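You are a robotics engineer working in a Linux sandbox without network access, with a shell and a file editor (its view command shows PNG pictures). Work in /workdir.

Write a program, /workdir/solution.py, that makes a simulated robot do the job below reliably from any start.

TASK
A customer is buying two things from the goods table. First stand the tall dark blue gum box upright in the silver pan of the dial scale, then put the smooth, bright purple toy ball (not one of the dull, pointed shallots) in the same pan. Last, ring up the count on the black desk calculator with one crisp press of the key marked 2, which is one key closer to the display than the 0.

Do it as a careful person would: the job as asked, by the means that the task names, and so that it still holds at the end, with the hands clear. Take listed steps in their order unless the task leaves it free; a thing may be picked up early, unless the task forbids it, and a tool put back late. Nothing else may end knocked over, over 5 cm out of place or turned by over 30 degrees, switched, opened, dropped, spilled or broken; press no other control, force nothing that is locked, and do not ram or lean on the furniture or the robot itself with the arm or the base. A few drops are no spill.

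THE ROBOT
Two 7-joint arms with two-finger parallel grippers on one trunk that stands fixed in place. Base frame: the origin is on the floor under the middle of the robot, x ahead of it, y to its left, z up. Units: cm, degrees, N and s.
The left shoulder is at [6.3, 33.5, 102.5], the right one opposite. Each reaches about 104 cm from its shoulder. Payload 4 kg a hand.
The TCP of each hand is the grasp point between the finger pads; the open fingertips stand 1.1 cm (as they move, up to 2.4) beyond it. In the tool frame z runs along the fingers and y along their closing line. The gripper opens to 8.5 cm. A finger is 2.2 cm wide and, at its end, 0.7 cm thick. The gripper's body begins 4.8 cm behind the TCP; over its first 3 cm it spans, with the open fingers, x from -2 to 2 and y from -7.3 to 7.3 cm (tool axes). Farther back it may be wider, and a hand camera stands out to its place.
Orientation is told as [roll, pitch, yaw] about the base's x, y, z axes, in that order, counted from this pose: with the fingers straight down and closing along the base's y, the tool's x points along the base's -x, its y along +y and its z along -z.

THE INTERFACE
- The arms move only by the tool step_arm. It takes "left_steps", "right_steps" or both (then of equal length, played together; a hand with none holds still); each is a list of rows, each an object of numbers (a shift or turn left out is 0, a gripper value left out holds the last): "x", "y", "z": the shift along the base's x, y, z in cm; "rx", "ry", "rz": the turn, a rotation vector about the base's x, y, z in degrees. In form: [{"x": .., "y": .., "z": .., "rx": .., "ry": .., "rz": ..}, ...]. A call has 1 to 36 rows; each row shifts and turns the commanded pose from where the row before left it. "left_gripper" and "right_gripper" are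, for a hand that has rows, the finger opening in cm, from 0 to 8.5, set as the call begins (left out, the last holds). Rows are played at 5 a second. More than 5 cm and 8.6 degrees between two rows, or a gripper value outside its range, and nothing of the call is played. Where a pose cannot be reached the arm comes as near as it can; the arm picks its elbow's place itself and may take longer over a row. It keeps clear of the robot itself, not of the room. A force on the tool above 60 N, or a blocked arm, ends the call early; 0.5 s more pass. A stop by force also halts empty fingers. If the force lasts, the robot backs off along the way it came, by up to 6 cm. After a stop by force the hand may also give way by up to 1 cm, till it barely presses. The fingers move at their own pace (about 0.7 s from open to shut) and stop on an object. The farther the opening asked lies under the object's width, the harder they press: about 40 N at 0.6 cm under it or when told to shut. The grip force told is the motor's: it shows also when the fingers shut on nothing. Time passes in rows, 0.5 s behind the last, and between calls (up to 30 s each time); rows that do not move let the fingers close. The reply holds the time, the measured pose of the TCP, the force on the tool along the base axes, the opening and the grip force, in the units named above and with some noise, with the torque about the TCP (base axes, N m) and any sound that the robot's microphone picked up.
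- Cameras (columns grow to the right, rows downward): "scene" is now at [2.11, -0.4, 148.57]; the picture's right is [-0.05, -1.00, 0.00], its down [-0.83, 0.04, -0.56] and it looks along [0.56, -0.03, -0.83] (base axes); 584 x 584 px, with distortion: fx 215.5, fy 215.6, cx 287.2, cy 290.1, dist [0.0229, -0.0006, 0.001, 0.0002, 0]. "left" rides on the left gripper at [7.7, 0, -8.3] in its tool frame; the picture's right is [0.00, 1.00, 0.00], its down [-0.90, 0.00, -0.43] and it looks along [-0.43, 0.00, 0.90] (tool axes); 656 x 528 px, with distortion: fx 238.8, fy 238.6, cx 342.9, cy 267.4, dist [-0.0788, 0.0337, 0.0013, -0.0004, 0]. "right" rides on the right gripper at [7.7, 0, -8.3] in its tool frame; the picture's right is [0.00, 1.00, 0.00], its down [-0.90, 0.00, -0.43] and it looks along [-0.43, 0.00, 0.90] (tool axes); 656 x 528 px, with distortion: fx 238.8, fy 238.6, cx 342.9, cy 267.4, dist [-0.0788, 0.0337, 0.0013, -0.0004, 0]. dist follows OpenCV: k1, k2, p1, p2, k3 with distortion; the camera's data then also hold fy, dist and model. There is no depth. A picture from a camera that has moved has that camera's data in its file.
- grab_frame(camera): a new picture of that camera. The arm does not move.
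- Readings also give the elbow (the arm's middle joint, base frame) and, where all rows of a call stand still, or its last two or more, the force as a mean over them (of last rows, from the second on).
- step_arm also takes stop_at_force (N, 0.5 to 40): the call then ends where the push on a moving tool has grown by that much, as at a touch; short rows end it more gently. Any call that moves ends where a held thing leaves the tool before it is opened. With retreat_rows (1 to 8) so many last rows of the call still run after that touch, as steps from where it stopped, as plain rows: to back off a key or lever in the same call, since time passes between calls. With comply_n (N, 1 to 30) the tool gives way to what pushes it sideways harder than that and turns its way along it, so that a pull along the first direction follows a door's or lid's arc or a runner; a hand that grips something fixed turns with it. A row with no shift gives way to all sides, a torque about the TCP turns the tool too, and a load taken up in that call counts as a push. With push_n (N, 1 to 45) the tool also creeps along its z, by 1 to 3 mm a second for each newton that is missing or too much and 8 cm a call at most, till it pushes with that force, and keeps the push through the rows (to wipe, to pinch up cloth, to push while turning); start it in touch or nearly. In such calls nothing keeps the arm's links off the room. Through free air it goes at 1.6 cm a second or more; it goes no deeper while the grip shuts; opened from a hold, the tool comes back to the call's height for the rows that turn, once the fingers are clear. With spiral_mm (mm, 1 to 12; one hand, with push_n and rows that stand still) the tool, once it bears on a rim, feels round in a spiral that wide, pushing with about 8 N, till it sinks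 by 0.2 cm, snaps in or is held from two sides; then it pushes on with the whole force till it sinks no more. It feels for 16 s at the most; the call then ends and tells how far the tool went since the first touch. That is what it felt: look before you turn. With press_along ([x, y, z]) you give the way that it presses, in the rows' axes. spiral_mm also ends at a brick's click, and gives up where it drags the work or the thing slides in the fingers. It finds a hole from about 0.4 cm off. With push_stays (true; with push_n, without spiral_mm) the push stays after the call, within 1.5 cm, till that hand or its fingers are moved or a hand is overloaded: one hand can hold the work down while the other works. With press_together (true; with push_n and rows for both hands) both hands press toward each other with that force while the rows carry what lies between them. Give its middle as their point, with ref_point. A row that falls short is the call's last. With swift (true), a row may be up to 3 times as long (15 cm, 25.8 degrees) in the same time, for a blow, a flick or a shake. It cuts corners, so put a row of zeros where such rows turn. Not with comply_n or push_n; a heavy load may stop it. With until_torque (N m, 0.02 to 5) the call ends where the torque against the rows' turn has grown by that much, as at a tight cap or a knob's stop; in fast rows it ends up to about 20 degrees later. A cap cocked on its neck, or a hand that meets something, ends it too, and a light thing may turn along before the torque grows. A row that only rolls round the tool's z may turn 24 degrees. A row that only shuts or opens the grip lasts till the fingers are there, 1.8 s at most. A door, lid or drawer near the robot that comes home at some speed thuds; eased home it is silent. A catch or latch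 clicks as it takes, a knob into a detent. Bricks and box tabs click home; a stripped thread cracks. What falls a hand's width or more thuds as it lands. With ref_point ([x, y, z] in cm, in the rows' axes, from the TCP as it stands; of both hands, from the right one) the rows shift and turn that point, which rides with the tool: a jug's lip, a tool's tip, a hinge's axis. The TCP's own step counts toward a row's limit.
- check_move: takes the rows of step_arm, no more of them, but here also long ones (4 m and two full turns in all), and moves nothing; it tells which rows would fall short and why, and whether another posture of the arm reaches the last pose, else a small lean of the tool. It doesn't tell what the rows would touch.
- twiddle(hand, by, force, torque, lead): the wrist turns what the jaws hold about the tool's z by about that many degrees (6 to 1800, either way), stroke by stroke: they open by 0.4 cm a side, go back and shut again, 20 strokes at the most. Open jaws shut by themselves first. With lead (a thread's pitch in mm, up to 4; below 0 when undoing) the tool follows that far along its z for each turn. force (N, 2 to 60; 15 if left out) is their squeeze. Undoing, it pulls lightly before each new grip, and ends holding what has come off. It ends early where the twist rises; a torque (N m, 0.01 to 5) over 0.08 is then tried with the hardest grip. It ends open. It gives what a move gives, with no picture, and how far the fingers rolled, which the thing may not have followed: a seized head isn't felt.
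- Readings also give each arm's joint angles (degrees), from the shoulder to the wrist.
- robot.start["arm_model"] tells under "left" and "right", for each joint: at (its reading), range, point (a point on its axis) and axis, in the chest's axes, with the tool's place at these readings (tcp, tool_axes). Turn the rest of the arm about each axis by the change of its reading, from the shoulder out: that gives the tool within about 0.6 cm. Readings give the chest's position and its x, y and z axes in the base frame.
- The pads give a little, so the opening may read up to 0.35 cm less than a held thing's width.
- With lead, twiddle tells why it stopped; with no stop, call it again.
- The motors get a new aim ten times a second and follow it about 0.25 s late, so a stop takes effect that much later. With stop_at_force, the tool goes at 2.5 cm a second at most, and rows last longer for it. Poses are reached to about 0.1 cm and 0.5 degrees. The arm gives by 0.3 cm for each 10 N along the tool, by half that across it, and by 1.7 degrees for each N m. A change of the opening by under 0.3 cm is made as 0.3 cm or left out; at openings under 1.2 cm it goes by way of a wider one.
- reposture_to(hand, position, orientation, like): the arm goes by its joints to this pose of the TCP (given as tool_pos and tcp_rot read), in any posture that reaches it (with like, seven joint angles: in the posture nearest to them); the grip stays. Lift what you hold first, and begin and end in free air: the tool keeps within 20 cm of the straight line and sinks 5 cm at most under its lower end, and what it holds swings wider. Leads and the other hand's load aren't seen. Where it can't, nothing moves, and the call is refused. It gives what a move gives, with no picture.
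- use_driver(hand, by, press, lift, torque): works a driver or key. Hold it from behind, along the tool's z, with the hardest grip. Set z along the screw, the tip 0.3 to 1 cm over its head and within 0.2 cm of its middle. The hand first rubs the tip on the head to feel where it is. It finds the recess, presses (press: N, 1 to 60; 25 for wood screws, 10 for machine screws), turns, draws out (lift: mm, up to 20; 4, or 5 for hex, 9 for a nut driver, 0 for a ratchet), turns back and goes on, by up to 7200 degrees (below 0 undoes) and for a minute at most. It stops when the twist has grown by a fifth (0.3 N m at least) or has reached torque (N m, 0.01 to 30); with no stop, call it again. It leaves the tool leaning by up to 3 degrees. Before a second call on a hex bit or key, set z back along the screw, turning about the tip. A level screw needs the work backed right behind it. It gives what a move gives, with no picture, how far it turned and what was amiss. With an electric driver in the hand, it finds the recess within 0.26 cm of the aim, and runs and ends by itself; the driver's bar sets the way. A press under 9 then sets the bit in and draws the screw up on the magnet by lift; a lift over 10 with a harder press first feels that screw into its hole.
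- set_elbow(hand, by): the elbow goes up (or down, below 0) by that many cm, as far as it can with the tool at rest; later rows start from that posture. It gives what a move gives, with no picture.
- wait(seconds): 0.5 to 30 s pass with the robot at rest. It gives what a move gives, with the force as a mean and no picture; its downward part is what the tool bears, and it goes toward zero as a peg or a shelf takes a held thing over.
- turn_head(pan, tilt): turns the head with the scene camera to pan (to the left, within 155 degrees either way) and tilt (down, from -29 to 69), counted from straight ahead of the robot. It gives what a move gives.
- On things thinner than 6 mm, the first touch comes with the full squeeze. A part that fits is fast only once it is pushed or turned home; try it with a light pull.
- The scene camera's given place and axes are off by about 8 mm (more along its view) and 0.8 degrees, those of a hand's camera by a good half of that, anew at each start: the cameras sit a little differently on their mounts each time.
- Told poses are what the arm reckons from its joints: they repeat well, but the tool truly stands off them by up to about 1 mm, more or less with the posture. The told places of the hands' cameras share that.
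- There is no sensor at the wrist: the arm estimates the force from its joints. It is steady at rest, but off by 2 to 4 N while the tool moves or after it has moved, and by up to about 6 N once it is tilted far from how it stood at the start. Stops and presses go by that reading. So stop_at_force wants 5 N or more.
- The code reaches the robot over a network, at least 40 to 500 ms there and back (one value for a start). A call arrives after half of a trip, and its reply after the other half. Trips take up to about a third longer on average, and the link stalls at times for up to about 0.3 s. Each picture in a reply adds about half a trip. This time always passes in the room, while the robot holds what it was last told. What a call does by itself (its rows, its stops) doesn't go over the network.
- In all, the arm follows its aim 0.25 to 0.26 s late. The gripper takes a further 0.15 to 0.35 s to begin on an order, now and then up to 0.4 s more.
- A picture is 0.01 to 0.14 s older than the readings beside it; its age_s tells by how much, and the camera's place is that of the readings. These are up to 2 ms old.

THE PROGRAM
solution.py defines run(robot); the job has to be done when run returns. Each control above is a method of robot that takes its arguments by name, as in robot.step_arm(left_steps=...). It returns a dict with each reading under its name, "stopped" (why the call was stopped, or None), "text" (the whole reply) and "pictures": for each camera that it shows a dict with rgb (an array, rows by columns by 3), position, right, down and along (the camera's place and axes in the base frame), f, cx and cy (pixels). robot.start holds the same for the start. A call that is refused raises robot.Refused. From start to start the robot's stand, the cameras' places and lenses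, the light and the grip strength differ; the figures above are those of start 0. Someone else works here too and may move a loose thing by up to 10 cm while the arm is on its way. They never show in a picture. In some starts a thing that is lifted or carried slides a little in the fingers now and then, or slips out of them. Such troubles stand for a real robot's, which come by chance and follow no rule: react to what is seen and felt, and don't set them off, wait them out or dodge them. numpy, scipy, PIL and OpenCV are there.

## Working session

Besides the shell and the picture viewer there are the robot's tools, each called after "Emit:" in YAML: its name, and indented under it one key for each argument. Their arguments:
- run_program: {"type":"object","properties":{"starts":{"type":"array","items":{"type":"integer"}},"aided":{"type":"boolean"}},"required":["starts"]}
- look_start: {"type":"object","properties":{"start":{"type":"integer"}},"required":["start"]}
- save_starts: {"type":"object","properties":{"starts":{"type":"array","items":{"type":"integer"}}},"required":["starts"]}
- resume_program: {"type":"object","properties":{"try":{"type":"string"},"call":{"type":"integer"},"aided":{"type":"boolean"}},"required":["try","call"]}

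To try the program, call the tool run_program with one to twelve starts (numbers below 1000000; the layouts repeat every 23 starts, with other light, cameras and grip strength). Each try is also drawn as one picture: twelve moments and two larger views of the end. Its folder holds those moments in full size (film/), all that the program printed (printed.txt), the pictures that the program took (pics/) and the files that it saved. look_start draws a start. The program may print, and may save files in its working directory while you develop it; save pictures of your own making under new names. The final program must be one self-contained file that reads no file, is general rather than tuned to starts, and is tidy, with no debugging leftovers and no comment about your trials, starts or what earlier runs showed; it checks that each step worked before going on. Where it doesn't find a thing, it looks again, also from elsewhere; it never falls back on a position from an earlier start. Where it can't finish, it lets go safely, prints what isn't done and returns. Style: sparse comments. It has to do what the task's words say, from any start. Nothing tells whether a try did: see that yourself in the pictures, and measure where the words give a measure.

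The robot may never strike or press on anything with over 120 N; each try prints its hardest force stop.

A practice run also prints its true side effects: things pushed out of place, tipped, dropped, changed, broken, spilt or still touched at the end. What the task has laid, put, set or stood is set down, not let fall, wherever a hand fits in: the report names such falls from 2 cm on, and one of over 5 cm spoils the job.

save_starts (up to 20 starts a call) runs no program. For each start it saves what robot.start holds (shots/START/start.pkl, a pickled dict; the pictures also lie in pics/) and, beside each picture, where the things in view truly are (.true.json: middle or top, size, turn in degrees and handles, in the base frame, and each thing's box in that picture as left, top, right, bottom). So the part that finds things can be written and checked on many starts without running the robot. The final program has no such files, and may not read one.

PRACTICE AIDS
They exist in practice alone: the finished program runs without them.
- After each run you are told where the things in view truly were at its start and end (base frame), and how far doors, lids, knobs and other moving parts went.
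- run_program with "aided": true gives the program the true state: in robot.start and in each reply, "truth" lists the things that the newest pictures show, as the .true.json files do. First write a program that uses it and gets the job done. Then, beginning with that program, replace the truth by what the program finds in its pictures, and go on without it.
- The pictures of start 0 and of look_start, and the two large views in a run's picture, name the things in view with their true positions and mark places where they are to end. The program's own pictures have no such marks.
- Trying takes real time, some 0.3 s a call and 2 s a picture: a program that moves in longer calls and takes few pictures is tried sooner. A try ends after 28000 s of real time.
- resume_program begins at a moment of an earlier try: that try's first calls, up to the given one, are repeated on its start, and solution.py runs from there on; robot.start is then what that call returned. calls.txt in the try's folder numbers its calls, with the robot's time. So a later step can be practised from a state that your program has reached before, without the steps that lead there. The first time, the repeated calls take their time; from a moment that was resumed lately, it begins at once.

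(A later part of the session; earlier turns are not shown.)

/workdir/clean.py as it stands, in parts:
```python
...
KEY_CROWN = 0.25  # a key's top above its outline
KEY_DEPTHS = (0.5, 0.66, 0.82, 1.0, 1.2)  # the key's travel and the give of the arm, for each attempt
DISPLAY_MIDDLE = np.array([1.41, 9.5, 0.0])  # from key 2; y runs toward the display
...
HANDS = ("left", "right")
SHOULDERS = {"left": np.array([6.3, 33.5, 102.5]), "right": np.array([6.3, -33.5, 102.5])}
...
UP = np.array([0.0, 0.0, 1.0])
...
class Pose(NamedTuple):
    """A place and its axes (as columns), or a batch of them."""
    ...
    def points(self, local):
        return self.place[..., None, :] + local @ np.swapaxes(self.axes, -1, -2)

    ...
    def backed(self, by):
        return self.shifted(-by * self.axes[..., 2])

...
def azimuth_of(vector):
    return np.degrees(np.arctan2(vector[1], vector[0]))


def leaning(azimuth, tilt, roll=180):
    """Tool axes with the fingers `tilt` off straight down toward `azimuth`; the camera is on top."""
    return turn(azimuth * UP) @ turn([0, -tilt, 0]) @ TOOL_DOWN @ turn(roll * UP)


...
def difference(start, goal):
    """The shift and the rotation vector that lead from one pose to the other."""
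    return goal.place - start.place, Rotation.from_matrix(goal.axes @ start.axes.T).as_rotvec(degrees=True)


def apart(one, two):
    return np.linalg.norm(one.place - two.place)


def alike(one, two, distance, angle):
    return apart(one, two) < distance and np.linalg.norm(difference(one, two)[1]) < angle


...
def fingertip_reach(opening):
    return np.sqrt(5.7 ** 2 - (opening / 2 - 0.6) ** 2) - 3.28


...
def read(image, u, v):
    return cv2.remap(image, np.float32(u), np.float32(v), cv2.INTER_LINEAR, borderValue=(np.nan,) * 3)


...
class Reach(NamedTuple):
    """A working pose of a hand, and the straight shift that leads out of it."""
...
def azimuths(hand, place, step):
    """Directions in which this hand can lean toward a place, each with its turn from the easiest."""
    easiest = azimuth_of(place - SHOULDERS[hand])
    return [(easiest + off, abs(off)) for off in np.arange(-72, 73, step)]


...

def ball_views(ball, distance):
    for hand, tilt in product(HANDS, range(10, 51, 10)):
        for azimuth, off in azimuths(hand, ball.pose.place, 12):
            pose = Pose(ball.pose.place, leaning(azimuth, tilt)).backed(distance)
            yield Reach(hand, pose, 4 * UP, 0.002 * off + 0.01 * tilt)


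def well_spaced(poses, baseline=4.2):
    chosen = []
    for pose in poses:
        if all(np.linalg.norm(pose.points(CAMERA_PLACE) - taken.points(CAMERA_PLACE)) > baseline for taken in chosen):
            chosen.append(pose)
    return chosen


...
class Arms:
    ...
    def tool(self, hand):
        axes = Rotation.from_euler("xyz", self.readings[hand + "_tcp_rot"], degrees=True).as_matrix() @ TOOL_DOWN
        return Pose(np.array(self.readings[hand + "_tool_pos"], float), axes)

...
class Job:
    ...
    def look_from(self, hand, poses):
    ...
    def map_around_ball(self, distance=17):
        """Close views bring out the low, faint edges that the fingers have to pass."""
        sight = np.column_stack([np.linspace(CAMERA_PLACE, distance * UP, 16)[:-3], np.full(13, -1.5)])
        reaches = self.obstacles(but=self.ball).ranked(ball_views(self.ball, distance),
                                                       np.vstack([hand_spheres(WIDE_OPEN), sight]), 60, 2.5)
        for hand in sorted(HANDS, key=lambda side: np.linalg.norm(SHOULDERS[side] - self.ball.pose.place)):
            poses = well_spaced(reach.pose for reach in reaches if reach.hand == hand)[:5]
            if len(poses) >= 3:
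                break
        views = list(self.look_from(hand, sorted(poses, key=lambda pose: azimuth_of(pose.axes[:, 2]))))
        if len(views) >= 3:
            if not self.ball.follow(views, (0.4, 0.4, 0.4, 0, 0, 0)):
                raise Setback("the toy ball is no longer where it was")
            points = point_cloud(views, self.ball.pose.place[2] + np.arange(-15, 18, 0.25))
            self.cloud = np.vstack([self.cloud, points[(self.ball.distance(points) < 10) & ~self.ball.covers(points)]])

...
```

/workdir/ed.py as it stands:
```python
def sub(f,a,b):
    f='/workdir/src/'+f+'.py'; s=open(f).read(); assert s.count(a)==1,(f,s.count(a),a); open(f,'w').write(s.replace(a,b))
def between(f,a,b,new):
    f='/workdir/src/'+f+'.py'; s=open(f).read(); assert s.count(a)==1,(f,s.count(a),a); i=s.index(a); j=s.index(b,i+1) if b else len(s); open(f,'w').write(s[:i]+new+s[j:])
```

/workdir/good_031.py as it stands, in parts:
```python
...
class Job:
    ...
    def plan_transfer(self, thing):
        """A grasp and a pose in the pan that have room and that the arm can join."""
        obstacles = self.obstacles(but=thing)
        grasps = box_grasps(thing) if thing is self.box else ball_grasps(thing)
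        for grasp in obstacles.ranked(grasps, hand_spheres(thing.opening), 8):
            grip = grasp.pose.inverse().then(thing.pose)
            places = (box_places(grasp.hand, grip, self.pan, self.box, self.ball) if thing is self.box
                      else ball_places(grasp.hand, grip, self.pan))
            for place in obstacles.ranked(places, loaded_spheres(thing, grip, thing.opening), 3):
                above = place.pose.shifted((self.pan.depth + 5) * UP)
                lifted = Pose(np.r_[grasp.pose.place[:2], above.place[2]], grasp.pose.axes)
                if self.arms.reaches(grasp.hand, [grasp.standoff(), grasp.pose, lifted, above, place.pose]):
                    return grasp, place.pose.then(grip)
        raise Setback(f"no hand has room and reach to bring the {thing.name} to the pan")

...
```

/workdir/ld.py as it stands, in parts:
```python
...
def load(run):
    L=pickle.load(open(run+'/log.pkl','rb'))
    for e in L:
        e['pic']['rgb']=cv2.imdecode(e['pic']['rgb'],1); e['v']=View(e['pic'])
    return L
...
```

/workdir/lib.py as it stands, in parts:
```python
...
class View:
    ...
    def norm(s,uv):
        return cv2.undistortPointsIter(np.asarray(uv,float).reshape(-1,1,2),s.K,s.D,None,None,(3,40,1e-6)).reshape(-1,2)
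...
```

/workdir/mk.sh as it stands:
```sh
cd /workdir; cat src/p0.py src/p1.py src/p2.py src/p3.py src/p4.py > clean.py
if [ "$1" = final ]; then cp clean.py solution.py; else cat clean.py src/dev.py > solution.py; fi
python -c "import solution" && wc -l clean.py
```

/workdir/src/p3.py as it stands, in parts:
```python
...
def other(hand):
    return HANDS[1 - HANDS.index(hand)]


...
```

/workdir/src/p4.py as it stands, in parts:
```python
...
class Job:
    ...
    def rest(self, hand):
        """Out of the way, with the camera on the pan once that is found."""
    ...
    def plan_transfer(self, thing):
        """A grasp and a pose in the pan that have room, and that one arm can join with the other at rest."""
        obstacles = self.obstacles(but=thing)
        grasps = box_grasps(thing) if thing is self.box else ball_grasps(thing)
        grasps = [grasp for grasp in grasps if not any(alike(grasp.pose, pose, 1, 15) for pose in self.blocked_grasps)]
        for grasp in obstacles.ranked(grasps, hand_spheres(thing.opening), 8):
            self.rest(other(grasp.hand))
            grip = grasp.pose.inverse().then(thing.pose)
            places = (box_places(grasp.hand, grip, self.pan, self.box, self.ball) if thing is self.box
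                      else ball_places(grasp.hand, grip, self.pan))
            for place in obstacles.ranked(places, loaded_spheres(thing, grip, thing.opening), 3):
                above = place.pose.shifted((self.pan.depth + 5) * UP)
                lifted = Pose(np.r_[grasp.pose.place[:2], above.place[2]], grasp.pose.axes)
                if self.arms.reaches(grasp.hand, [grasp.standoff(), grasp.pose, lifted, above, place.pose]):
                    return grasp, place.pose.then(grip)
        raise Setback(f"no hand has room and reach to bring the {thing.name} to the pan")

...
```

Emit:
run_program:
  starts: [309,312,313,314,315,316]

```text
start 309: the program ran to its end; ended at 204 s after 119 calls; force stops 0; side effects: none; picture: runs/036_start309/film.png
truly, at the start (base frame, cm): mint gum box middle [77.2, -8.9, 69.7], turned -136.0 degrees; scale pan middle [66.9, -26.1, 89.7], turned -138.0 degrees; toy ball middle [51.6, -20.7, 63.2], turned -140.0 degrees; calculator two key middle [81.5, 11.6, 63.4], slid to -0.0 (shut 0.0, open 0.2); price card middle [66.9, -26.1, 87.4], its own corners [[67.1, -20.8, 87.3], [62.1, -28.3, 87.3], [66.7, -31.4, 87.3], [71.7, -23.9, 87.3]], 100% lying open
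truly, at the end (base frame, cm): mint gum box middle [67.4, -25.8, 95.6], turned -136.0 degrees; scale pan middle [66.9, -26.1, 89.6], turned -138.0 degrees; toy ball middle [62.6, -30.2, 89.0], turned -176.0 degrees; calculator two key middle [81.5, 11.6, 63.4], slid to -0.0 (shut 0.0, open 0.2); price card middle [67.0, -26.1, 87.3], its own corners [[67.1, -20.8, 87.3], [62.1, -28.4, 87.3], [66.8, -31.4, 87.3], [71.8, -23.9, 87.3]], 100% lying open; zero screw middle [73.1, -32.9, 78.4], turned to -0.0 degrees (shut -90.0, open 90.0)
truly, parts that move: calculator two key slides from 0 (shut) to 2 (open) mm: -0 at the start, -0 to -0 on the way, -0 at the end; scale needle turns from -60 (shut) to 420 (open) degrees: -0.1 at the start, -0.1 to 16.5 on the way, 11 at the end; calculator clear key slides from 0 (shut) to 2 (open) mm: -0 at the start, -0 to -0 on the way, -0 at the end; calculator one key slides from 0 (shut) to 2 (open) mm: -0 at the start, -0 to -0 on the way, -0 at the end; calculator zero key slides from 0 (shut) to 2 (open) mm: -0 at the start, -0 to -0 on the way, -0 at the end; calculator four key slides from 0 (shut) to 2 (open) mm: -0 at the start, -0 to -0 on the way, -0 at the end; calculator equals key slides from 0 (shut) to 2 (open) mm: -0 at the start, -0 to -0 on the way, -0 at the end; calculator plus key slides from 0 (shut) to 2 (open) mm: -0 at the start, -0 to -0 on the way, -0 at the end

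start 312: the program ran to its end; ended at 204 s after 122 calls; force stops 0; side effects: none; picture: runs/036_start312/film.png
truly, at the start (base frame, cm): mint gum box middle [80.0, 4.5, 69.7], turned -125.0 degrees; scale pan middle [73.0, -14.3, 89.7], turned -127.0 degrees; toy ball middle [56.9, -11.8, 63.2], turned -129.0 degrees; calculator two key middle [80.5, 25.4, 63.4], slid to -0.0 (shut 0.0, open 0.2); price card middle [73.0, -14.3, 87.4], its own corners [[72.2, -9.1, 87.3], [68.6, -17.3, 87.3], [73.7, -19.6, 87.3], [77.3, -11.3, 87.3]], 100% lying open
truly, at the end (base frame, cm): mint gum box middle [73.4, -13.6, 95.6], turned -123.0 degrees; scale pan middle [73.0, -14.3, 89.6], turned -127.0 degrees; toy ball middle [69.4, -19.3, 89.0], turned -131.0 degrees; calculator two key middle [80.5, 25.4, 63.4], slid to -0.0 (shut 0.0, open 0.2)
truly, parts that move: calculator two key slides from 0 (shut) to 2 (open) mm: -0 at the start, -0 to -0 on the way, -0 at the end; scale needle turns from -60 (shut) to 420 (open) degrees: -0.1 at the start, -0.1 to 17.2 on the way, 11 at the end; calculator zero key slides from 0 (shut) to 2 (open) mm: -0 at the start, -0 to -0 on the way, -0 at the end; calculator plus key slides from 0 (shut) to 2 (open) mm: -0 at the start, -0 to -0 on the way, -0 at the end; calculator equals key slides from 0 (shut) to 2 (open) mm: -0 at the start, -0 to -0 on the way, -0 at the end; scale platform slides from -2 (shut) to 16 (open) mm: -0 at the start, -0 to -0 on the way, -0 at the end; zero screw turns from -90 (shut) to 90 (open) degrees: -0 at the start, -0 to -0 on the way, -0 at the end; salt heap slides from -77 (shut) to 6 (open) mm: -0.1 at the start, -0.1 to -0.1 on the way, -0.1 at the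 end

start 313: the program ran to its end; ended at 232 s after 122 calls; force stops 0; side effects: none; picture: runs/036_start313/film.png
truly, at the start (base frame, cm): mint gum box middle [79.2, 0.3, 69.7], turned -131.0 degrees; scale pan middle [70.4, -17.7, 89.7], turned -133.0 degrees; toy ball middle [54.7, -13.7, 63.2], turned -135.0 degrees; calculator two key middle [81.6, 21.1, 63.4], slid to -0.0 (shut 0.0, open 0.2)
truly, at the end (base frame, cm): mint gum box middle [70.8, -17.3, 95.6], turned -130.0 degrees; scale pan middle [70.4, -17.7, 89.6], turned -133.0 degrees; toy ball middle [66.4, -22.2, 89.0], turned -149.0 degrees; calculator two key middle [81.6, 21.1, 63.4], slid to -0.0 (shut 0.0, open 0.2); price card middle [70.4, -17.7, 87.3], its own corners [[70.1, -12.4, 87.3], [65.8, -20.2, 87.3], [70.7, -22.9, 87.3], [75.0, -15.1, 87.3]], 100% lying open
truly, parts that move: calculator two key slides from 0 (shut) to 2 (open) mm: -0 at the start, -0 to -0 on the way, -0 at the end; scale needle turns from -60 (shut) to 420 (open) degrees: -0.1 at the start, -0.1 to 16.8 on the way, 11 at the end; calculator clear key slides from 0 (shut) to 2 (open) mm: -0 at the start, -0 to -0 on the way, -0 at the end; calculator zero key slides from 0 (shut) to 2 (open) mm: -0 at the start, -0 to -0 on the way, -0 at the end; calculator equals key slides from 0 (shut) to 2 (open) mm: -0 at the start, -0 to -0 on the way, -0 at the end; calculator plus key slides from 0 (shut) to 2 (open) mm: -0 at the start, -0 to -0 on the way, -0 at the end; scale platform slides from -2 (shut) to 16 (open) mm: -0 at the start, -0 to -0 on the way, -0 at the end; calculator minus key slides from 0 (shut) to 2 (open) mm: -0 at the start, -0 to -0 on the way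, -0 at the end

start 314: the program ran to its end; ended at 224 s after 122 calls; force stops 0; side effects: none; picture: runs/036_start314/film.png
truly, at the start (base frame, cm): mint gum box middle [76.5, 6.5, 69.7], turned -124.0 degrees; scale pan middle [69.9, -12.5, 89.7], turned -126.0 degrees; toy ball middle [53.8, -10.3, 63.2], turned -128.0 degrees; calculator two key middle [76.6, 27.4, 63.4], slid to -0.0 (shut 0.0, open 0.2)
truly, at the end (base frame, cm): mint gum box middle [70.3, -12.1, 95.6], turned -122.0 degrees; scale pan middle [69.9, -12.5, 89.6], turned -126.0 degrees; toy ball middle [66.3, -17.3, 89.0], turned -154.0 degrees; calculator two key middle [76.6, 27.4, 63.4], slid to -0.0 (shut 0.0, open 0.2)
truly, parts that move: calculator two key slides from 0 (shut) to 2 (open) mm: -0 at the start, -0 to -0 on the way, -0 at the end; scale needle turns from -60 (shut) to 420 (open) degrees: -0.1 at the start, -0.1 to 17.2 on the way, 11 at the end; ribbed bucket handle turns from 0 (shut) to 120 (open) degrees: -0 at the start, -0 to -0 on the way, -0 at the end; calculator plus key slides from 0 (shut) to 2 (open) mm: -0 at the start, -0 to -0 on the way, -0 at the end; calculator equals key slides from 0 (shut) to 2 (open) mm: -0 at the start, -0 to -0 on the way, -0 at the end; scale platform slides from -2 (shut) to 16 (open) mm: -0 at the start, -0 to -0 on the way, -0 at the end; calculator zero key slides from 0 (shut) to 2 (open) mm: -0 at the start, -0 to -0 on the way, -0 at the end; zero screw turns from -90 (shut) to 90 (open) degrees: -0 at the start, -0 to -0 on the way, -0 at the end

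start 315: the program ran to its end; ended at 244 s after 127 calls; force stops 0; side effects: none; picture: runs/036_start315/film.png
truly, at the start (base frame, cm): mint gum box middle [80.5, -7.0, 69.7], turned -134.0 degrees; scale pan middle [70.6, -24.5, 89.7], turned -136.0 degrees; toy ball middle [55.2, -19.4, 63.2], turned -138.0 degrees; calculator two key middle [84.3, 13.6, 63.4], slid to -0.0 (shut 0.0, open 0.2); price card middle [70.6, -24.5, 87.4], its own corners [[70.7, -19.2, 87.3], [65.8, -26.8, 87.3], [70.6, -29.8, 87.3], [75.4, -22.2, 87.3]], 100% lying open
truly, at the end (base frame, cm): mint gum box middle [71.1, -24.0, 95.6], turned -135.0 degrees; scale pan middle [70.6, -24.5, 89.6], turned -136.0 degrees; toy ball middle [66.1, -28.7, 89.0], turned -152.0 degrees; calculator two key middle [84.3, 13.6, 63.4], slid to -0.0 (shut 0.0, open 0.2); price card middle [70.5, -24.4, 87.3], its own corners [[70.6, -19.1, 87.3], [65.7, -26.7, 87.3], [70.4, -29.7, 87.3], [75.3, -22.2, 87.3]], 100% lying open
truly, parts that move: calculator two key slides from 0 (shut) to 2 (open) mm: -0 at the start, -0 to -0 on the way, -0 at the end; scale needle turns from -60 (shut) to 420 (open) degrees: -0.1 at the start, -0.1 to 18.1 on the way, 11 at the end; calculator clear key slides from 0 (shut) to 2 (open) mm: -0 at the start, -0 to -0 on the way, -0 at the end; calculator zero key slides from 0 (shut) to 2 (open) mm: -0 at the start, -0 to -0 on the way, -0 at the end; calculator one key slides from 0 (shut) to 2 (open) mm: -0 at the start, -0 to -0 on the way, -0 at the end; calculator plus key slides from 0 (shut) to 2 (open) mm: -0 at the start, -0 to -0 on the way, -0 at the end; calculator equals key slides from 0 (shut) to 2 (open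) mm: -0 at the start, -0 to -0 on the way, -0 at the end; scale platform slides from -2 (shut) to 16 (open) mm: -0 at the start, -0 to -0 on the way, -0 at the end

start 316: the program ran to its end; ended at 344 s after 175 calls; force stops 0; side effects: none; picture: runs/036_start316/film.png
truly, at the start (base frame, cm): mint gum box middle [80.4, 1.7, 69.7], turned -126.0 degrees; scale pan middle [73.0, -17.0, 89.7], turned -128.0 degrees; toy ball middle [57.1, -14.2, 63.2], turned -130.0 degrees; calculator two key middle [81.2, 22.6, 63.4], slid to -0.0 (shut 0.0, open 0.2); price card middle [73.0, -17.0, 87.4], its own corners [[72.3, -11.8, 87.3], [68.6, -20.0, 87.3], [73.7, -22.3, 87.3], [77.4, -14.1, 87.3]], 100% lying open
truly, at the end (base frame, cm): mint gum box middle [73.5, -16.5, 95.6], turned -126.0 degrees; scale pan middle [73.0, -17.0, 89.6], turned -128.0 degrees; toy ball middle [69.4, -22.1, 89.0], turned -145.0 degrees; calculator two key middle [81.2, 22.6, 63.4], slid to -0.0 (shut 0.0, open 0.2)
truly, parts that move: calculator two key slides from 0 (shut) to 2 (open) mm: -0 at the start, -0 to -0 on the way, -0 at the end; scale needle turns from -60 (shut) to 420 (open) degrees: -0.1 at the start, -0.1 to 16.3 on the way, 11 at the end; calculator clear key slides from 0 (shut) to 2 (open) mm: -0 at the start, -0 to -0 on the way, -0 at the end; calculator zero key slides from 0 (shut) to 2 (open) mm: -0 at the start, -0 to -0 on the way, -0 at the end; calculator plus key slides from 0 (shut) to 2 (open) mm: -0 at the start, -0 to -0 on the way, -0 at the end; calculator equals key slides from 0 (shut) to 2 (open) mm: -0 at the start, -0 to -0 on the way, -0 at the end; scale platform slides from -2 (shut) to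 16 (open) mm: -0 at the start, -0 to -0 on the way, -0 at the end; zero screw turns from -90 (shut) to 90 (open) degrees: -0 at the start, -0 to -0 on the way, -0 at the end
```

```bash
cd /workdir && cat > s2.sh <<'E'
export OMP_NUM_THREADS=1 OPENBLAS_NUM_THREADS=1; python sm.py $1 all 2>&1 | sed 's/<U [a-z]* \[[^]]*\] None>/U/g; s/ Box\.[0-9]*//g; s/ Pan\.[0-9]*//g; s/ Key\.99//g; s/ \[[lr] z\(9\|7[89]\|80\|66\)[^]]*\]//g; s/ Bal\.[67][0-9]//g'
E
sh s2.sh 036
```

```text
start309 LOC A:Key.84 A:Box.99 A:Bal.64 U [l z72.4 a-47 t62 g0.84] stop short [r z65. a56 t36 g-0.23] stop Bal.42 <S the right arm did not reach its pose> U D0 D2
start312 LOC A:Key.68 A:Box.88 A:Bal.65 [l z72.7 a-33 t56 g0.42] stop [r z64.7 a59 t32 g-0.13] stop Bal.40 <S the right arm did not reach its pose> U D0 click D2
start313 LOC A:Key.64 A:Box.92 A:Bal.69 U [l z72.7 a-40 t56 g0.61] stop U [r z64.5 a54 t36 g-0.25] stop Bal.37 <S the right arm did not reach its pose> U D0 click D2
start314 LOC A:Key.65 A:Box.85 A:Bal.67 U [l z72.6 a-32 t56 g0.77] stop U short short [r z64.3 a58 t36 g-0.00] stop Bal.32 <S the right arm did not reach its pose> U D0 D0 click D2
start315 LOC A:Key.74 A:Box.91 A:Bal.70 U [l z72.6 a-44 t62 g0.59] stop [r z64.5 a52 t32 g-0.20] stop Bal.43 <S the right arm did not reach its pose> U D0 D0 click D2
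start316 LOC A:Key.70 A:Box.87 A:Bal.65 [l z72.8 a-35 t56 g0.20] stop <S the gum box slides in the fingers> LOC <S the right arm did not reach its pose> U U [l z72.6 a-35 t56 g0.12] stop [r z64.7 a61 t36 g-0.26] stop Bal.44 <S the right arm did not reach its pose> U D0 click D2
```

```bash
cd /workdir && export OMP_NUM_THREADS=1 && python - <<'E'
import pickle,glob,numpy as np
from clean import *
for d in sorted(glob.glob('runs/036_*')):
    R=pickle.load(open(d+'/rec.pkl','rb'))
    for k,(n,kw,r) in enumerate(R):
        if n=='step_arm' and 'left_steps' in kw and kw['left_steps'][-1]=={'z':1.0}:
            a=Arms(type('R',(),{'start':R[k-1][2]})); t=a.tool('left')
            print(d[-3:],'bottom %.2f'%(t.points(np.array([-1.1,0,fingertip_reach(0)]))[0,2]+sum(x['z'] for x in kw['left_steps'] if x['z']<0)),'click' in r['text'])
E
grep -B12 -A3 "^S the gum box slides" runs/036_start316/out.txt | cut -c1-150; grep "^  c" runs/036*/out.txt | cut -c1-200;grep -A8 "^R 130" runs/036_start314/out.txt | cut -c1-120
```

```text
309 bottom 63.26 False
312 bottom 63.23 True
313 bottom 63.16 True
314 bottom 63.18 False
314 bottom 63.02 True
315 bottom 63.19 False
315 bottom 63.03 True
316 bottom 63.11 True
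  m l 3 [ 56.  28. 110.2] [-68  51 -80  92  -9  51  78] 7.04 0.0 t 91.0 
  m l 12 [76.4 4.4 81.2] [-10  68 -46  91 -19 -22  65] 7.04 0.1 t 94.4 
F Box 1 1.02 [80.2 1.8 70. ] tilt 0
F Box 1 1.06 [80.2 1.8 69.6] tilt 0
  m l 19 [77.5 3.9 72.4] [-10  81 -48  84 -12 -23  68] 7.04 0.1 t 99.8 
  m l 3 [77.5 3.9 72.4] [-10  81 -48  84 -12 -23  68] 4.74 16.0 t 102.2 
  m l 5 [77.  3.9 79.7] [-10  70 -46  89 -18 -21  66] 4.74 16.7 t 106.3 
F Box 2 0.35 [79.6 2.6 72.9] tilt 1
F Box 2 0.54 [79.3 2.3 70.4] tilt 0
F Box 2 0.54 [79.3 2.3 70.4] tilt 0
  m l 36 [77.6 3.8 78.5] [ -9  72 -46  87 -16 -20  65] 4.74 16.3 t 111.3 stopped in row 12 (left hand): the force on the tool changed by as much as 
  m l 3 [77.5 3.8 78.5] [ -9  72 -46  87 -17 -20  65] 7.07 0.2 t 113.3 
S the gum box slides in the fingers
  m l 14 [ 56. 28. 110.] [-68  52 -81  93  -8  50  77] 7.07 0.0 t 117.4 
LOCATE ['scale pan', 'gum box']
  m r 3 [ 48. -48. 109.] [-97  48 -76  96 -17  59  90] 8.51 0.0 t 119.8 
runs/036_start309/out.txt:  c right hand would fall short: row 1 (row 1: joint 6, 7 at its end (1 is at the shoulder); short by 0.9 cm and 3.0 degrees; another posture of the arm reaches the last pose
runs/036_start314/out.txt:  c right hand would fall short: row 1 (row 1: joint 3, 7 at its end (1 is at the shoulder); short by 0.9 cm and 6.0 degrees; another posture of the arm reaches the last pose
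runs/036_start314/out.txt:  c right hand would fall short: row 1 (row 1: joint 3, 7 at its end (1 is at the shoulder); short by 5.6 cm and 39.0 degrees; another posture of the arm reaches the last pos
R 130 48 ('right', '[ 48.4 -12.8 79.5]', 'az 26 tilt 20', '[0. 0. 4.]', 'gap 3.16')
  m r 3 [ 48. -48. 109.] [-88  41 -58  90 -28  72 104] 8.51 0.1 t 125.2 
  m r 35 [42.7 -8.4 76.6] [-122  -46 -175  129  111   35 -175] 8.51 0.0 t 137.8 
  m r 4 [ 45.2 -10.6 78.2] [-136  -37 -172  130  134   17 -169] 8.51 0.1 t 139.4 
  c right hand would fall short: row 1 (row 1: joint 3, 7 at its end (1 is at the shoulder); short by 0.9 cm and 6.0 deg
  c right hand would fall short: row 1 (row 1: joint 3, 7 at its end (1 is at the shoulder); short by 5.6 cm and 39.0 de
  m r 29 [ 48.5 -20.  76.6] [-160  -55 -135  127   79  -72  -18] 8.51 0.1 t 147.3 
F Ball 3 0.71 [ 53.7 -10.3 63.1] tilt 0
R 2960 16 ('right', '[ 53.5 -10.7 64.3]', 'az 58 tilt 36', '[-1. -1.6 5.7]', 'gap -0.00')
```

View /workdir/v/d.png

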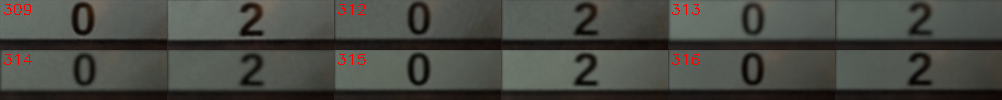

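```bash
cd /workdir && cp clean.py good_036.py && python - <<'E'
from ed import *
sub('p0','(0.5, 0.66, 0.82, 1.0, 1.2)','(0.62, 0.78, 0.95, 1.2)')
between('p3','def ball_views(','def well_spaced','''def ball_views(ball, distance):
    """With the wrist on the arm's own side, so that the arm doesn't wind up."""
    for hand, tilt in product(HANDS, range(10, 51, 10)):
        for azimuth, off in azimuths(hand, ball.pose.place, 12):
            if azimuth * np.sign(SHOULDERS[hand][1]) < 12 or off < 13:
                pose = Pose(ball.pose.place, leaning(azimuth, tilt)).backed(distance)
                yield Reach(hand, pose, 4 * UP, 0.002 * off + 0.01 * tilt)


''')
sub('p4','''        views = list(self.look_from(hand, sorted(poses, key=lambda pose: azimuth_of(pose.axes[:, 2]))))
''','''        poses.sort(key=lambda pose: angle_between(self.arms.tool(hand), pose))
        views = list(self.look_from(hand, poses))
''')
sub('p0','''def alike(one, two, distance, angle):
    return apart(one, two) < distance and np.linalg.norm(difference(one, two)[1]) < angle
''','''def angle_between(one, two):
    return np.linalg.norm(difference(one, two)[1])


def alike(one, two, distance, angle):
    return apart(one, two) < distance and angle_between(one, two) < angle
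''')
E
sh mk.sh; cat > jm.py <<'E'
import glob,re,sys,numpy as np
R=np.array([175,126,175,145,175,117,175])
for d in sorted(glob.glob('runs/%s_*'%sys.argv[1])):
    T=open(d+'/out.txt').read(); o=[]
    for pat in (r'  m r \d+ \[.* 7\d\.\d? ?\] \[(.*?)\] 8\.',r'  m r \d+ \[.*?\] \[(.*?)\] 3\.'):
        Q=np.array([q.split() for q in re.findall(pat,T)],int); g=(R-abs(Q)).min(0); o.append('n%d %d:j%d%s'%(len(Q),g.min(),g.argmin()+1,'f' if Q[-1][1]<0 else ''))
    print(d[-3:],*o,sep=' | ')
E
```

```text
1247 clean.py
```

Emit:
run_program:
  starts: [317,318,319,320,323,332,337]

```text
start 317: the program ran to its end; ended at 220 s after 119 calls; force stops 0; side effects: none; picture: runs/037_start317/film.png
truly, at the start (base frame, cm): mint gum box middle [82.1, -4.1, 69.7], turned -135.0 degrees; scale pan middle [72.1, -21.5, 89.7], turned -137.0 degrees; toy ball middle [56.7, -16.4, 63.2], turned -139.0 degrees; calculator two key middle [86.1, 16.4, 63.4], slid to -0.0 (shut 0.0, open 0.2)
truly, at the end (base frame, cm): mint gum box middle [72.5, -21.2, 95.6], turned -133.0 degrees; scale pan middle [72.1, -21.5, 89.6], turned -137.0 degrees; toy ball middle [68.8, -24.7, 89.0], turned -147.0 degrees; calculator two key middle [86.1, 16.4, 63.4], slid to -0.0 (shut 0.0, open 0.2); price card middle [72.2, -21.6, 87.3], its own corners [[72.2, -16.3, 87.3], [67.4, -24.0, 87.3], [72.2, -26.9, 87.3], [77.0, -19.3, 87.3]], 100% lying open
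truly, parts that move: calculator two key slides from 0 (shut) to 2 (open) mm: -0 at the start, -0 to -0 on the way, -0 at the end; scale needle turns from -60 (shut) to 420 (open) degrees: -0.1 at the start, -0.1 to 16.3 on the way, 11.1 at the end; calculator clear key slides from 0 (shut) to 2 (open) mm: -0 at the start, -0 to -0 on the way, -0 at the end; calculator zero key slides from 0 (shut) to 2 (open) mm: -0 at the start, -0 to -0 on the way, -0 at the end; calculator one key slides from 0 (shut) to 2 (open) mm: -0 at the start, -0 to -0 on the way, -0 at the end; calculator plus key slides from 0 (shut) to 2 (open) mm: -0 at the start, -0 to -0 on the way, -0 at the end; calculator equals key slides from 0 (shut) to 2 (open) mm: -0 at the start, -0 to -0 on the way, -0 at the end; scale platform slides from -2 (shut) to 16 (open) mm: -0 at the start, -0 to -0 on the way, -0 at the end

start 318: the program ran to its end; ended at 309 s after 176 calls; force stops 0; side effects: none; picture: runs/037_start318/film.png
truly, at the start (base frame, cm): mint gum box middle [79.0, -9.3, 69.7], turned -135.0 degrees; scale pan middle [69.1, -26.7, 89.7], turned -137.0 degrees; toy ball middle [53.7, -21.6, 63.2], turned -139.0 degrees; calculator two key middle [82.9, 11.3, 63.4], slid to -0.0 (shut 0.0, open 0.2)
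truly, at the end (base frame, cm): mint gum box middle [69.5, -26.3, 95.6], turned -136.0 degrees; scale pan middle [69.1, -26.7, 89.6], turned -137.0 degrees; toy ball middle [64.5, -30.8, 89.0], turned -131.0 degrees; calculator two key middle [82.9, 11.3, 63.4], slid to -0.0 (shut 0.0, open 0.2); price card middle [69.0, -26.6, 87.3], its own corners [[69.1, -21.3, 87.3], [64.3, -28.9, 87.3], [69.0, -31.9, 87.3], [73.8, -24.3, 87.3]], 100% lying open; zero screw middle [75.4, -33.4, 78.4], turned to -0.0 degrees (shut -90.0, open 90.0)
truly, parts that move: calculator two key slides from 0 (shut) to 2 (open) mm: -0 at the start, -0 to -0 on the way, -0 at the end; scale needle turns from -60 (shut) to 420 (open) degrees: -0.1 at the start, -0.1 to 17.1 on the way, 11 at the end; calculator clear key slides from 0 (shut) to 2 (open) mm: -0 at the start, -0 to -0 on the way, -0 at the end; calculator one key slides from 0 (shut) to 2 (open) mm: -0 at the start, -0 to -0 on the way, -0 at the end; calculator zero key slides from 0 (shut) to 2 (open) mm: -0 at the start, -0 to -0 on the way, -0 at the end; calculator four key slides from 0 (shut) to 2 (open) mm: -0 at the start, -0 to -0 on the way, -0 at the end; calculator equals key slides from 0 (shut) to 2 (open) mm: -0 at the start, -0 to -0 on the way, -0 at the end; calculator plus key slides from 0 (shut) to 2 (open) mm: -0 at the start, -0 to -0 on the way, -0 at the end

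start 319: the program ran to its end; ended at 216 s after 121 calls; force stops 0; side effects: none; picture: runs/037_start319/film.png
truly, at the start (base frame, cm): mint gum box middle [83.0, -7.9, 69.7], turned -136.0 degrees; scale pan middle [72.6, -25.1, 89.7], turned -138.0 degrees; toy ball middle [57.3, -19.7, 63.2], turned -140.0 degrees; calculator two key middle [87.2, 12.6, 63.4], slid to -0.0 (shut 0.0, open 0.2)
truly, at the end (base frame, cm): mint gum box middle [73.2, -24.9, 95.6], turned -134.0 degrees; scale pan middle [72.6, -25.1, 89.6], turned -138.0 degrees; toy ball middle [68.2, -29.3, 89.0], turned -155.0 degrees; calculator two key middle [87.2, 12.6, 63.4], slid to -0.0 (shut 0.0, open 0.2); price card middle [72.6, -25.0, 87.3], its own corners [[72.8, -19.8, 87.3], [67.8, -27.2, 87.3], [72.4, -30.3, 87.3], [77.4, -22.9, 87.3]], 100% lying open
truly, parts that move: calculator two key slides from 0 (shut) to 2 (open) mm: -0 at the start, -0 to -0 on the way, -0 at the end; scale needle turns from -60 (shut) to 420 (open) degrees: -0.1 at the start, -0.1 to 16.6 on the way, 11 at the end; calculator clear key slides from 0 (shut) to 2 (open) mm: -0 at the start, -0 to -0 on the way, -0 at the end; calculator zero key slides from 0 (shut) to 2 (open) mm: -0 at the start, -0 to -0 on the way, -0 at the end; calculator one key slides from 0 (shut) to 2 (open) mm: -0 at the start, -0 to -0 on the way, -0 at the end; calculator plus key slides from 0 (shut) to 2 (open) mm: -0 at the start, -0 to -0 on the way, -0 at the end; calculator equals key slides from 0 (shut) to 2 (open) mm: -0 at the start, -0 to -0 on the way, -0 at the end; scale platform slides from -2 (shut) to 16 (open) mm: -0 at the start, -0 to -0 on the way, -0 at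 the end

start 320: the program ran to its end; ended at 212 s after 119 calls; force stops 0; side effects: none; picture: runs/037_start320/film.png
truly, at the start (base frame, cm): mint gum box middle [81.7, -10.0, 69.7], turned -138.0 degrees; scale pan middle [70.8, -26.9, 89.7], turned -140.0 degrees; toy ball middle [55.7, -21.0, 63.2], turned -142.0 degrees; calculator two key middle [86.6, 10.3, 63.4], slid to -0.0 (shut 0.0, open 0.2); price card middle [70.8, -26.9, 87.4], its own corners [[71.1, -21.6, 87.3], [65.9, -28.9, 87.3], [70.4, -32.2, 87.3], [75.7, -24.9, 87.3]], 100% lying open
truly, at the end (base frame, cm): mint gum box middle [71.4, -26.6, 95.6], turned -136.0 degrees; scale pan middle [70.8, -26.9, 89.6], turned -140.0 degrees; toy ball middle [66.2, -30.9, 89.0], turned -162.0 degrees; calculator two key middle [86.6, 10.3, 63.4], slid to -0.0 (shut 0.0, open 0.2); price card middle [70.7, -26.9, 87.3], its own corners [[71.1, -21.6, 87.3], [65.8, -28.9, 87.3], [70.4, -32.1, 87.3], [75.6, -24.9, 87.3]], 100% lying open; zero screw middle [76.7, -34.0, 78.4], turned to -0.0 degrees (shut -90.0, open 90.0)
truly, parts that move: calculator two key slides from 0 (shut) to 2 (open) mm: -0 at the start, -0 to -0 on the way, -0 at the end; scale needle turns from -60 (shut) to 420 (open) degrees: -0.1 at the start, -0.1 to 18.6 on the way, 11 at the end; calculator clear key slides from 0 (shut) to 2 (open) mm: -0 at the start, -0 to -0 on the way, -0 at the end; calculator one key slides from 0 (shut) to 2 (open) mm: -0 at the start, -0 to -0 on the way, -0 at the end; calculator zero key slides from 0 (shut) to 2 (open) mm: -0 at the start, -0 to -0 on the way, -0 at the end; calculator plus key slides from 0 (shut) to 2 (open) mm: -0 at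 the start, -0 to -0 on the way, -0 at the end; calculator equals key slides from 0 (shut) to 2 (open) mm: -0 at the start, -0 to -0 on the way, -0 at the end; scale platform slides from -2 (shut) to 16 (open) mm: -0 at the start, -0 to -0 on the way, -0 at the end

start 323: the program ran to its end; ended at 227 s after 120 calls; force stops 0; side effects: none; picture: runs/037_start323/film.png
truly, at the start (base frame, cm): mint gum box middle [79.9, -3.7, 69.7], turned -131.0 degrees; scale pan middle [71.1, -21.8, 89.7], turned -133.0 degrees; toy ball middle [55.4, -17.7, 63.2], turned -135.0 degrees; calculator two key middle [82.3, 17.1, 63.4], slid to -0.0 (shut 0.0, open 0.2)
truly, at the end (base frame, cm): mint gum box middle [71.5, -21.4, 95.6], turned -130.0 degrees; scale pan middle [71.1, -21.8, 89.6], turned -133.0 degrees; toy ball middle [67.3, -26.3, 89.0], turned -146.0 degrees; calculator two key middle [82.3, 17.1, 63.4], slid to -0.0 (shut 0.0, open 0.2); price card middle [71.1, -21.8, 87.3], its own corners [[70.8, -16.5, 87.3], [66.5, -24.4, 87.3], [71.4, -27.1, 87.3], [75.7, -19.2, 87.3]], 100% lying open
truly, parts that move: calculator two key slides from 0 (shut) to 2 (open) mm: -0 at the start, -0 to -0 on the way, -0 at the end; scale needle turns from -60 (shut) to 420 (open) degrees: -0.1 at the start, -0.1 to 19.2 on the way, 11 at the end; calculator clear key slides from 0 (shut) to 2 (open) mm: -0 at the start, -0 to -0 on the way, -0 at the end; calculator zero key slides from 0 (shut) to 2 (open) mm: -0 at the start, -0 to -0 on the way, -0 at the end; calculator one key slides from 0 (shut) to 2 (open) mm: -0 at the start, -0 to -0 on the way, -0 at the end; calculator equals key slides from 0 (shut) to 2 (open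) mm: -0 at the start, -0 to -0 on the way, -0 at the end; calculator plus key slides from 0 (shut) to 2 (open) mm: -0 at the start, -0 to -0 on the way, -0 at the end; scale platform slides from -2 (shut) to 16 (open) mm: -0 at the start, -0 to -0 on the way, -0 at the end

start 332: the program ran to its end; ended at 247 s after 124 calls; force stops 0; side effects: none; picture: runs/037_start332/film.png
truly, at the start (base frame, cm): mint gum box middle [77.2, -8.9, 69.7], turned -136.0 degrees; scale pan middle [66.9, -26.1, 89.7], turned -138.0 degrees; toy ball middle [51.6, -20.7, 63.2], turned -140.0 degrees; calculator two key middle [81.5, 11.6, 63.4], slid to -0.0 (shut 0.0, open 0.2); price card middle [66.9, -26.1, 87.4], its own corners [[67.1, -20.8, 87.3], [62.1, -28.3, 87.3], [66.7, -31.4, 87.3], [71.7, -23.9, 87.3]], 100% lying open
truly, at the end (base frame, cm): mint gum box middle [67.4, -25.8, 95.6], turned -137.0 degrees; scale pan middle [66.9, -26.1, 89.6], turned -138.0 degrees; toy ball middle [62.7, -29.6, 89.0], turned -157.0 degrees; calculator two key middle [81.5, 11.6, 63.4], slid to -0.0 (shut 0.0, open 0.2); price card middle [66.9, -26.1, 87.3], its own corners [[67.0, -20.8, 87.3], [62.0, -28.3, 87.3], [66.7, -31.4, 87.3], [71.7, -23.9, 87.3]], 100% lying open; zero screw middle [73.1, -33.0, 78.4], turned to -0.0 degrees (shut -90.0, open 90.0)
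truly, parts that move: calculator two key slides from 0 (shut) to 2 (open) mm: -0 at the start, -0 to -0 on the way, -0 at the end; scale needle turns from -60 (shut) to 420 (open) degrees: -0.1 at the start, -0.1 to 17.7 on the way, 11 at the end; calculator clear key slides from 0 (shut) to 2 (open) mm: -0 at the start, -0 to -0 on the way, -0 at the end; calculator one key slides from 0 (shut) to 2 (open) mm: -0 at the start, -0 to -0 on the way, -0 at the end; calculator zero key slides from 0 (shut) to 2 (open) mm: -0 at the start, -0 to -0 on the way, -0 at the end; calculator four key slides from 0 (shut) to 2 (open) mm: -0 at the start, -0 to -0 on the way, -0 at the end; calculator equals key slides from 0 (shut) to 2 (open) mm: -0 at the start, -0 to -0 on the way, -0 at the end; calculator five key slides from 0 (shut) to 2 (open) mm: -0 at the start, -0 to -0 on the way, -0 at the end

start 337: the program ran to its end; ended at 219 s after 124 calls; force stops 0; side effects: none; picture: runs/037_start337/film.png
truly, at the start (base frame, cm): mint gum box middle [76.5, 6.5, 69.7], turned -124.0 degrees; scale pan middle [69.9, -12.5, 89.7], turned -126.0 degrees; toy ball middle [53.8, -10.3, 63.2], turned -128.0 degrees; calculator two key middle [76.6, 27.4, 63.4], slid to -0.0 (shut 0.0, open 0.2)
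truly, at the end (base frame, cm): mint gum box middle [70.4, -11.9, 95.6], turned -123.0 degrees; scale pan middle [69.9, -12.5, 89.6], turned -126.0 degrees; toy ball middle [66.8, -16.0, 89.0], turned -140.0 degrees; calculator two key middle [76.6, 27.4, 63.4], slid to -0.0 (shut 0.0, open 0.2)
truly, parts that move: calculator two key slides from 0 (shut) to 2 (open) mm: -0 at the start, -0 to -0 on the way, -0 at the end; scale needle turns from -60 (shut) to 420 (open) degrees: -0.1 at the start, -0.1 to 20.4 on the way, 11.1 at the end; ribbed bucket handle turns from 0 (shut) to 120 (open) degrees: -0 at the start, -0 to -0 on the way, -0 at the end; calculator plus key slides from 0 (shut) to 2 (open) mm: -0 at the start, -0 to -0 on the way, -0 at the end; calculator equals key slides from 0 (shut) to 2 (open) mm: -0 at the start, -0 to -0 on the way, -0 at the end; scale platform slides from -2 (shut) to 16 (open) mm: -0 at the start, -0 to -0 on the way, -0 at the end; calculator zero key slides from 0 (shut) to 2 (open) mm: -0 at the start, -0 to -0 on the way, -0 at the end; zero screw turns from -90 (shut) to 90 (open) degrees: -0 at the start, -0 to -0 on the way, -0 at the end
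```

```bash
cd /workdir && sh s2.sh 037; python jm.py 037
```

```text
start317 LOC A:Key.72 A:Box.87 A:Bal.68 [l z72.7 a-44 t56 g0.47] stop [r z64.6 a51 t40 g-0.17] stop Bal.30 U D0 click D2
start318 LOC A:Key.79 A:Box.96 A:Bal.61 U [l z72.6 a-46 t62 g0.76] stop <S the gum box slides in the fingers> U LOC <S the right arm did not reach its pose> U U [l z72.7 a-46 t56 g0.36] stop U [r z64.5 a54 t36 g-0.07] stop Bal.47 D0 D2
start319 LOC A:Key.78 A:Box.88 A:Bal.63 U [l z72.7 a-44 t56 g0.48] stop <S the left arm did not reach its pose> U [r z64.9 a47 t36 g-0.10] stop Bal.50 D0 click D2
start320 LOC A:Key.68 A:Box.88 A:Bal.68 U [l z72.6 a-47 t56 g0.50] stop [r z64.6 a50 t36 g-0.08] stop Bal.48 D0 click D2
start323 LOC A:Key.76 A:Box.94 A:Bal.66 U U [l z72.6 a-40 t62 g0.46] stop [r z64.6 a58 t36 g-0.10] stop Bal.36 D0 click D2
start332 LOC A:Key.72 A:Box.97 A:Bal.66 U U [l z72. a-47 t62 g0.75] stop [r z64.5 a56 t36 g-0.11] stop Bal.40 <S the right arm did not reach its pose> U D0 click D2
start337 LOC A:Key.71 A:Box.92 A:Bal.63 U [l z72.5 a-34 t56 g0.63] stop U [r z64.6 a62 t32 g-0.13] stop Bal.34 <S the right arm did not reach its pose> U D0 click D2
317 | n4 15:j4 | n7 23:j4
318 | n5 16:j4 | n7 22:j4
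319 | n4 16:j4 | n7 25:j4
320 | n5 20:j4 | n7 23:j4
323 | n5 20:j4 | n7 27:j4
332 | n5 18:j4 | n7 0:j7
337 | n5 16:j4 | n7 2:j7
```

```bash
cd /workdir && cp clean.py good_037.py; for s in 323 332 337; do echo $s; sed -n '/^R [0-9]* [0-9]* (.right.*tilt 20/,/stopped/p' runs/037_start$s/out.txt | grep "^  m r" | sed 's/ t [0-9].*//; s/  */ /g; s/\.[0-9]*//g' | head -14; done; grep -B3 "^S the left" runs/037_start319/out.txt | cut -c1-100
```

```text
323
 m r 3 [ 48 -48 109] [-87 31 -47 99 -42 68 112] 8 0
 m r 10 [ 49 -29 74] [-57 68 -42 116 -36 17 136] 8 0
 m r 2 [ 50 -27 76] [-45 55 -37 117 -39 15 126] 8 0
 m r 3 [ 50 -24 78] [-32 45 -35 124 -50 2 112] 8 0
 m r 5 [ 54 -28 76] [-31 57 -22 91 -25 48 126] 8 0
 m r 15 [ 49 -19 79] [ 21 32 6 125 -59 4 59] 8 0
 m r 3 [ 49 -19 79] [ 21 32 6 125 -59 4 60] 4 0
 m r 10 [ 54 -19 70] [-30 65 -40 116 -12 -8 86] 4 0
 m r 13 [ 55 -18 64] [-28 74 -39 112 -12 -12 89] 4 0
 m r 3 [ 54 -18 64] [-28 74 -39 112 -12 -12 89] 3 17
 m r 5 [ 53 -20 70] [-33 64 -40 118 -12 -8 87] 3 17
 m r 17 [ 48 -28 94] [-57 27 -54 117 -20 32 83] 3 17
 m r 13 [ 67 -25 98] [-29 37 -36 84 -10 41 59] 3 17
 m r 14 [ 67 -25 92] [-29 42 -36 88 -9 33 62] 3 17
332
 m r 3 [ 48 -48 109] [-87 31 -47 99 -42 69 112] 8 0
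 m r 10 [ 45 -32 74] [-65 68 -42 121 -35 16 140] 8 0
 m r 2 [ 46 -30 76] [-54 56 -40 124 -39 11 131] 8 0
 m r 2 [ 47 -28 78] [-35 43 -28 122 -43 15 120] 8 0
 m r 5 [ 50 -33 74] [-45 65 -27 92 -24 52 135] 8 0
 m r 23 [ 45 -19 79] [-10 46 -54 127 -89 -47 62] 8 0
 m r 3 [ 45 -19 79] [-10 46 -54 127 -89 -47 62] 4 0
 m r 20 [ 48 -25 76] [-57 78 -74 127 -76 -36 158] 4 0
 m r 5 [ 50 -22 70] [-52 88 -69 124 -63 -39 152] 4 0
 m r 13 [ 51 -21 64] [-49 97 -66 119 -55 -40 151] 4 0
 m r 3 [ 51 -21 64] [-49 97 -66 119 -53 -41 151] 3 16
 m r 5 [ 49 -23 70] [-53 87 -70 125 -62 -39 152] 3 16
 m r 17 [ 44 -31 94] [ -68 80 -117 122 -110 -71 175] 3 16
 m r 12 [ 62 -29 98] [ -50 72 -106 97 -101 -68 166] 3 16
337
 m r 3 [ 48 -48 109] [-88 41 -59 90 -28 72 104] 8 0
 m r 11 [ 48 -20 76] [-42 61 -50 127 -29 -6 107] 8 0
 m r 3 [ 48 -16 78] [-25 48 -46 128 -51 -15 99] 8 0
 m r 4 [ 48 -12 79] [ 0 39 -35 121 -97 -21 103] 8 0
 m r 4 [ 45 -10 78] [ 12 46 -42 129 -71 -49 41] 8 0
 m r 3 [42 -8 76] [ 30 55 -39 128 -74 -69 16] 8 0
 m r 3 [42 -8 76] [ 30 55 -39 128 -75 -68 17] 4 0
 m r 30 [ 51 -13 78] [-34 68 -68 117 -86 -31 154] 4 0
 m r 6 [ 52 -12 70] [-29 78 -63 114 -69 -32 145] 4 0
 m r 12 [ 53 -10 64] [-26 86 -60 110 -61 -33 142] 4 0
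 m r 3 [ 53 -10 65 ] [-26 85 -60 110 -61 -32 143] 3 18
 m r 5 [ 51 -13 71] [-32 77 -63 117 -70 -32 146] 3 18
 m r 17 [ 51 -13 96] [ -40 60 -97 107 -116 -56 172] 3 18
 m r 11 [ 66 -16 98] [ -33 71 -102 86 -103 -67 173] 3 19
  m l 5 [ 67. -18.7 101.4] [ 12  51 -52  79 -85 -25 115] 7.0 0.1 t 121.2 
F Box 2 0.86 [ 73.2 -24.9 95.3] tilt 0
  m l 14 [ 59.2 13.9 107.8] [ -28   98 -145  102  -86  -86  175] 7.0 0.0 t 125.8  left hand out of r
S the left arm did not reach its pose
```

```bash
cd /workdir && python - <<'E'
from ed import *
sub('p4','''        views = list(self.look_from(hand, poses))
''','''        views = list(self.look_from(hand, poses))
        self.rest(hand)
''')
sub('p4','''            self.rest(other(grasp.hand))
''','')
sub('p4','"""A grasp and a pose in the pan that have room, and that one arm can join with the other at rest."""','"""A grasp and a pose in the pan that have room and that the arm can join."""')
E
sh mk.sh
```

```text
1247 clean.py
```

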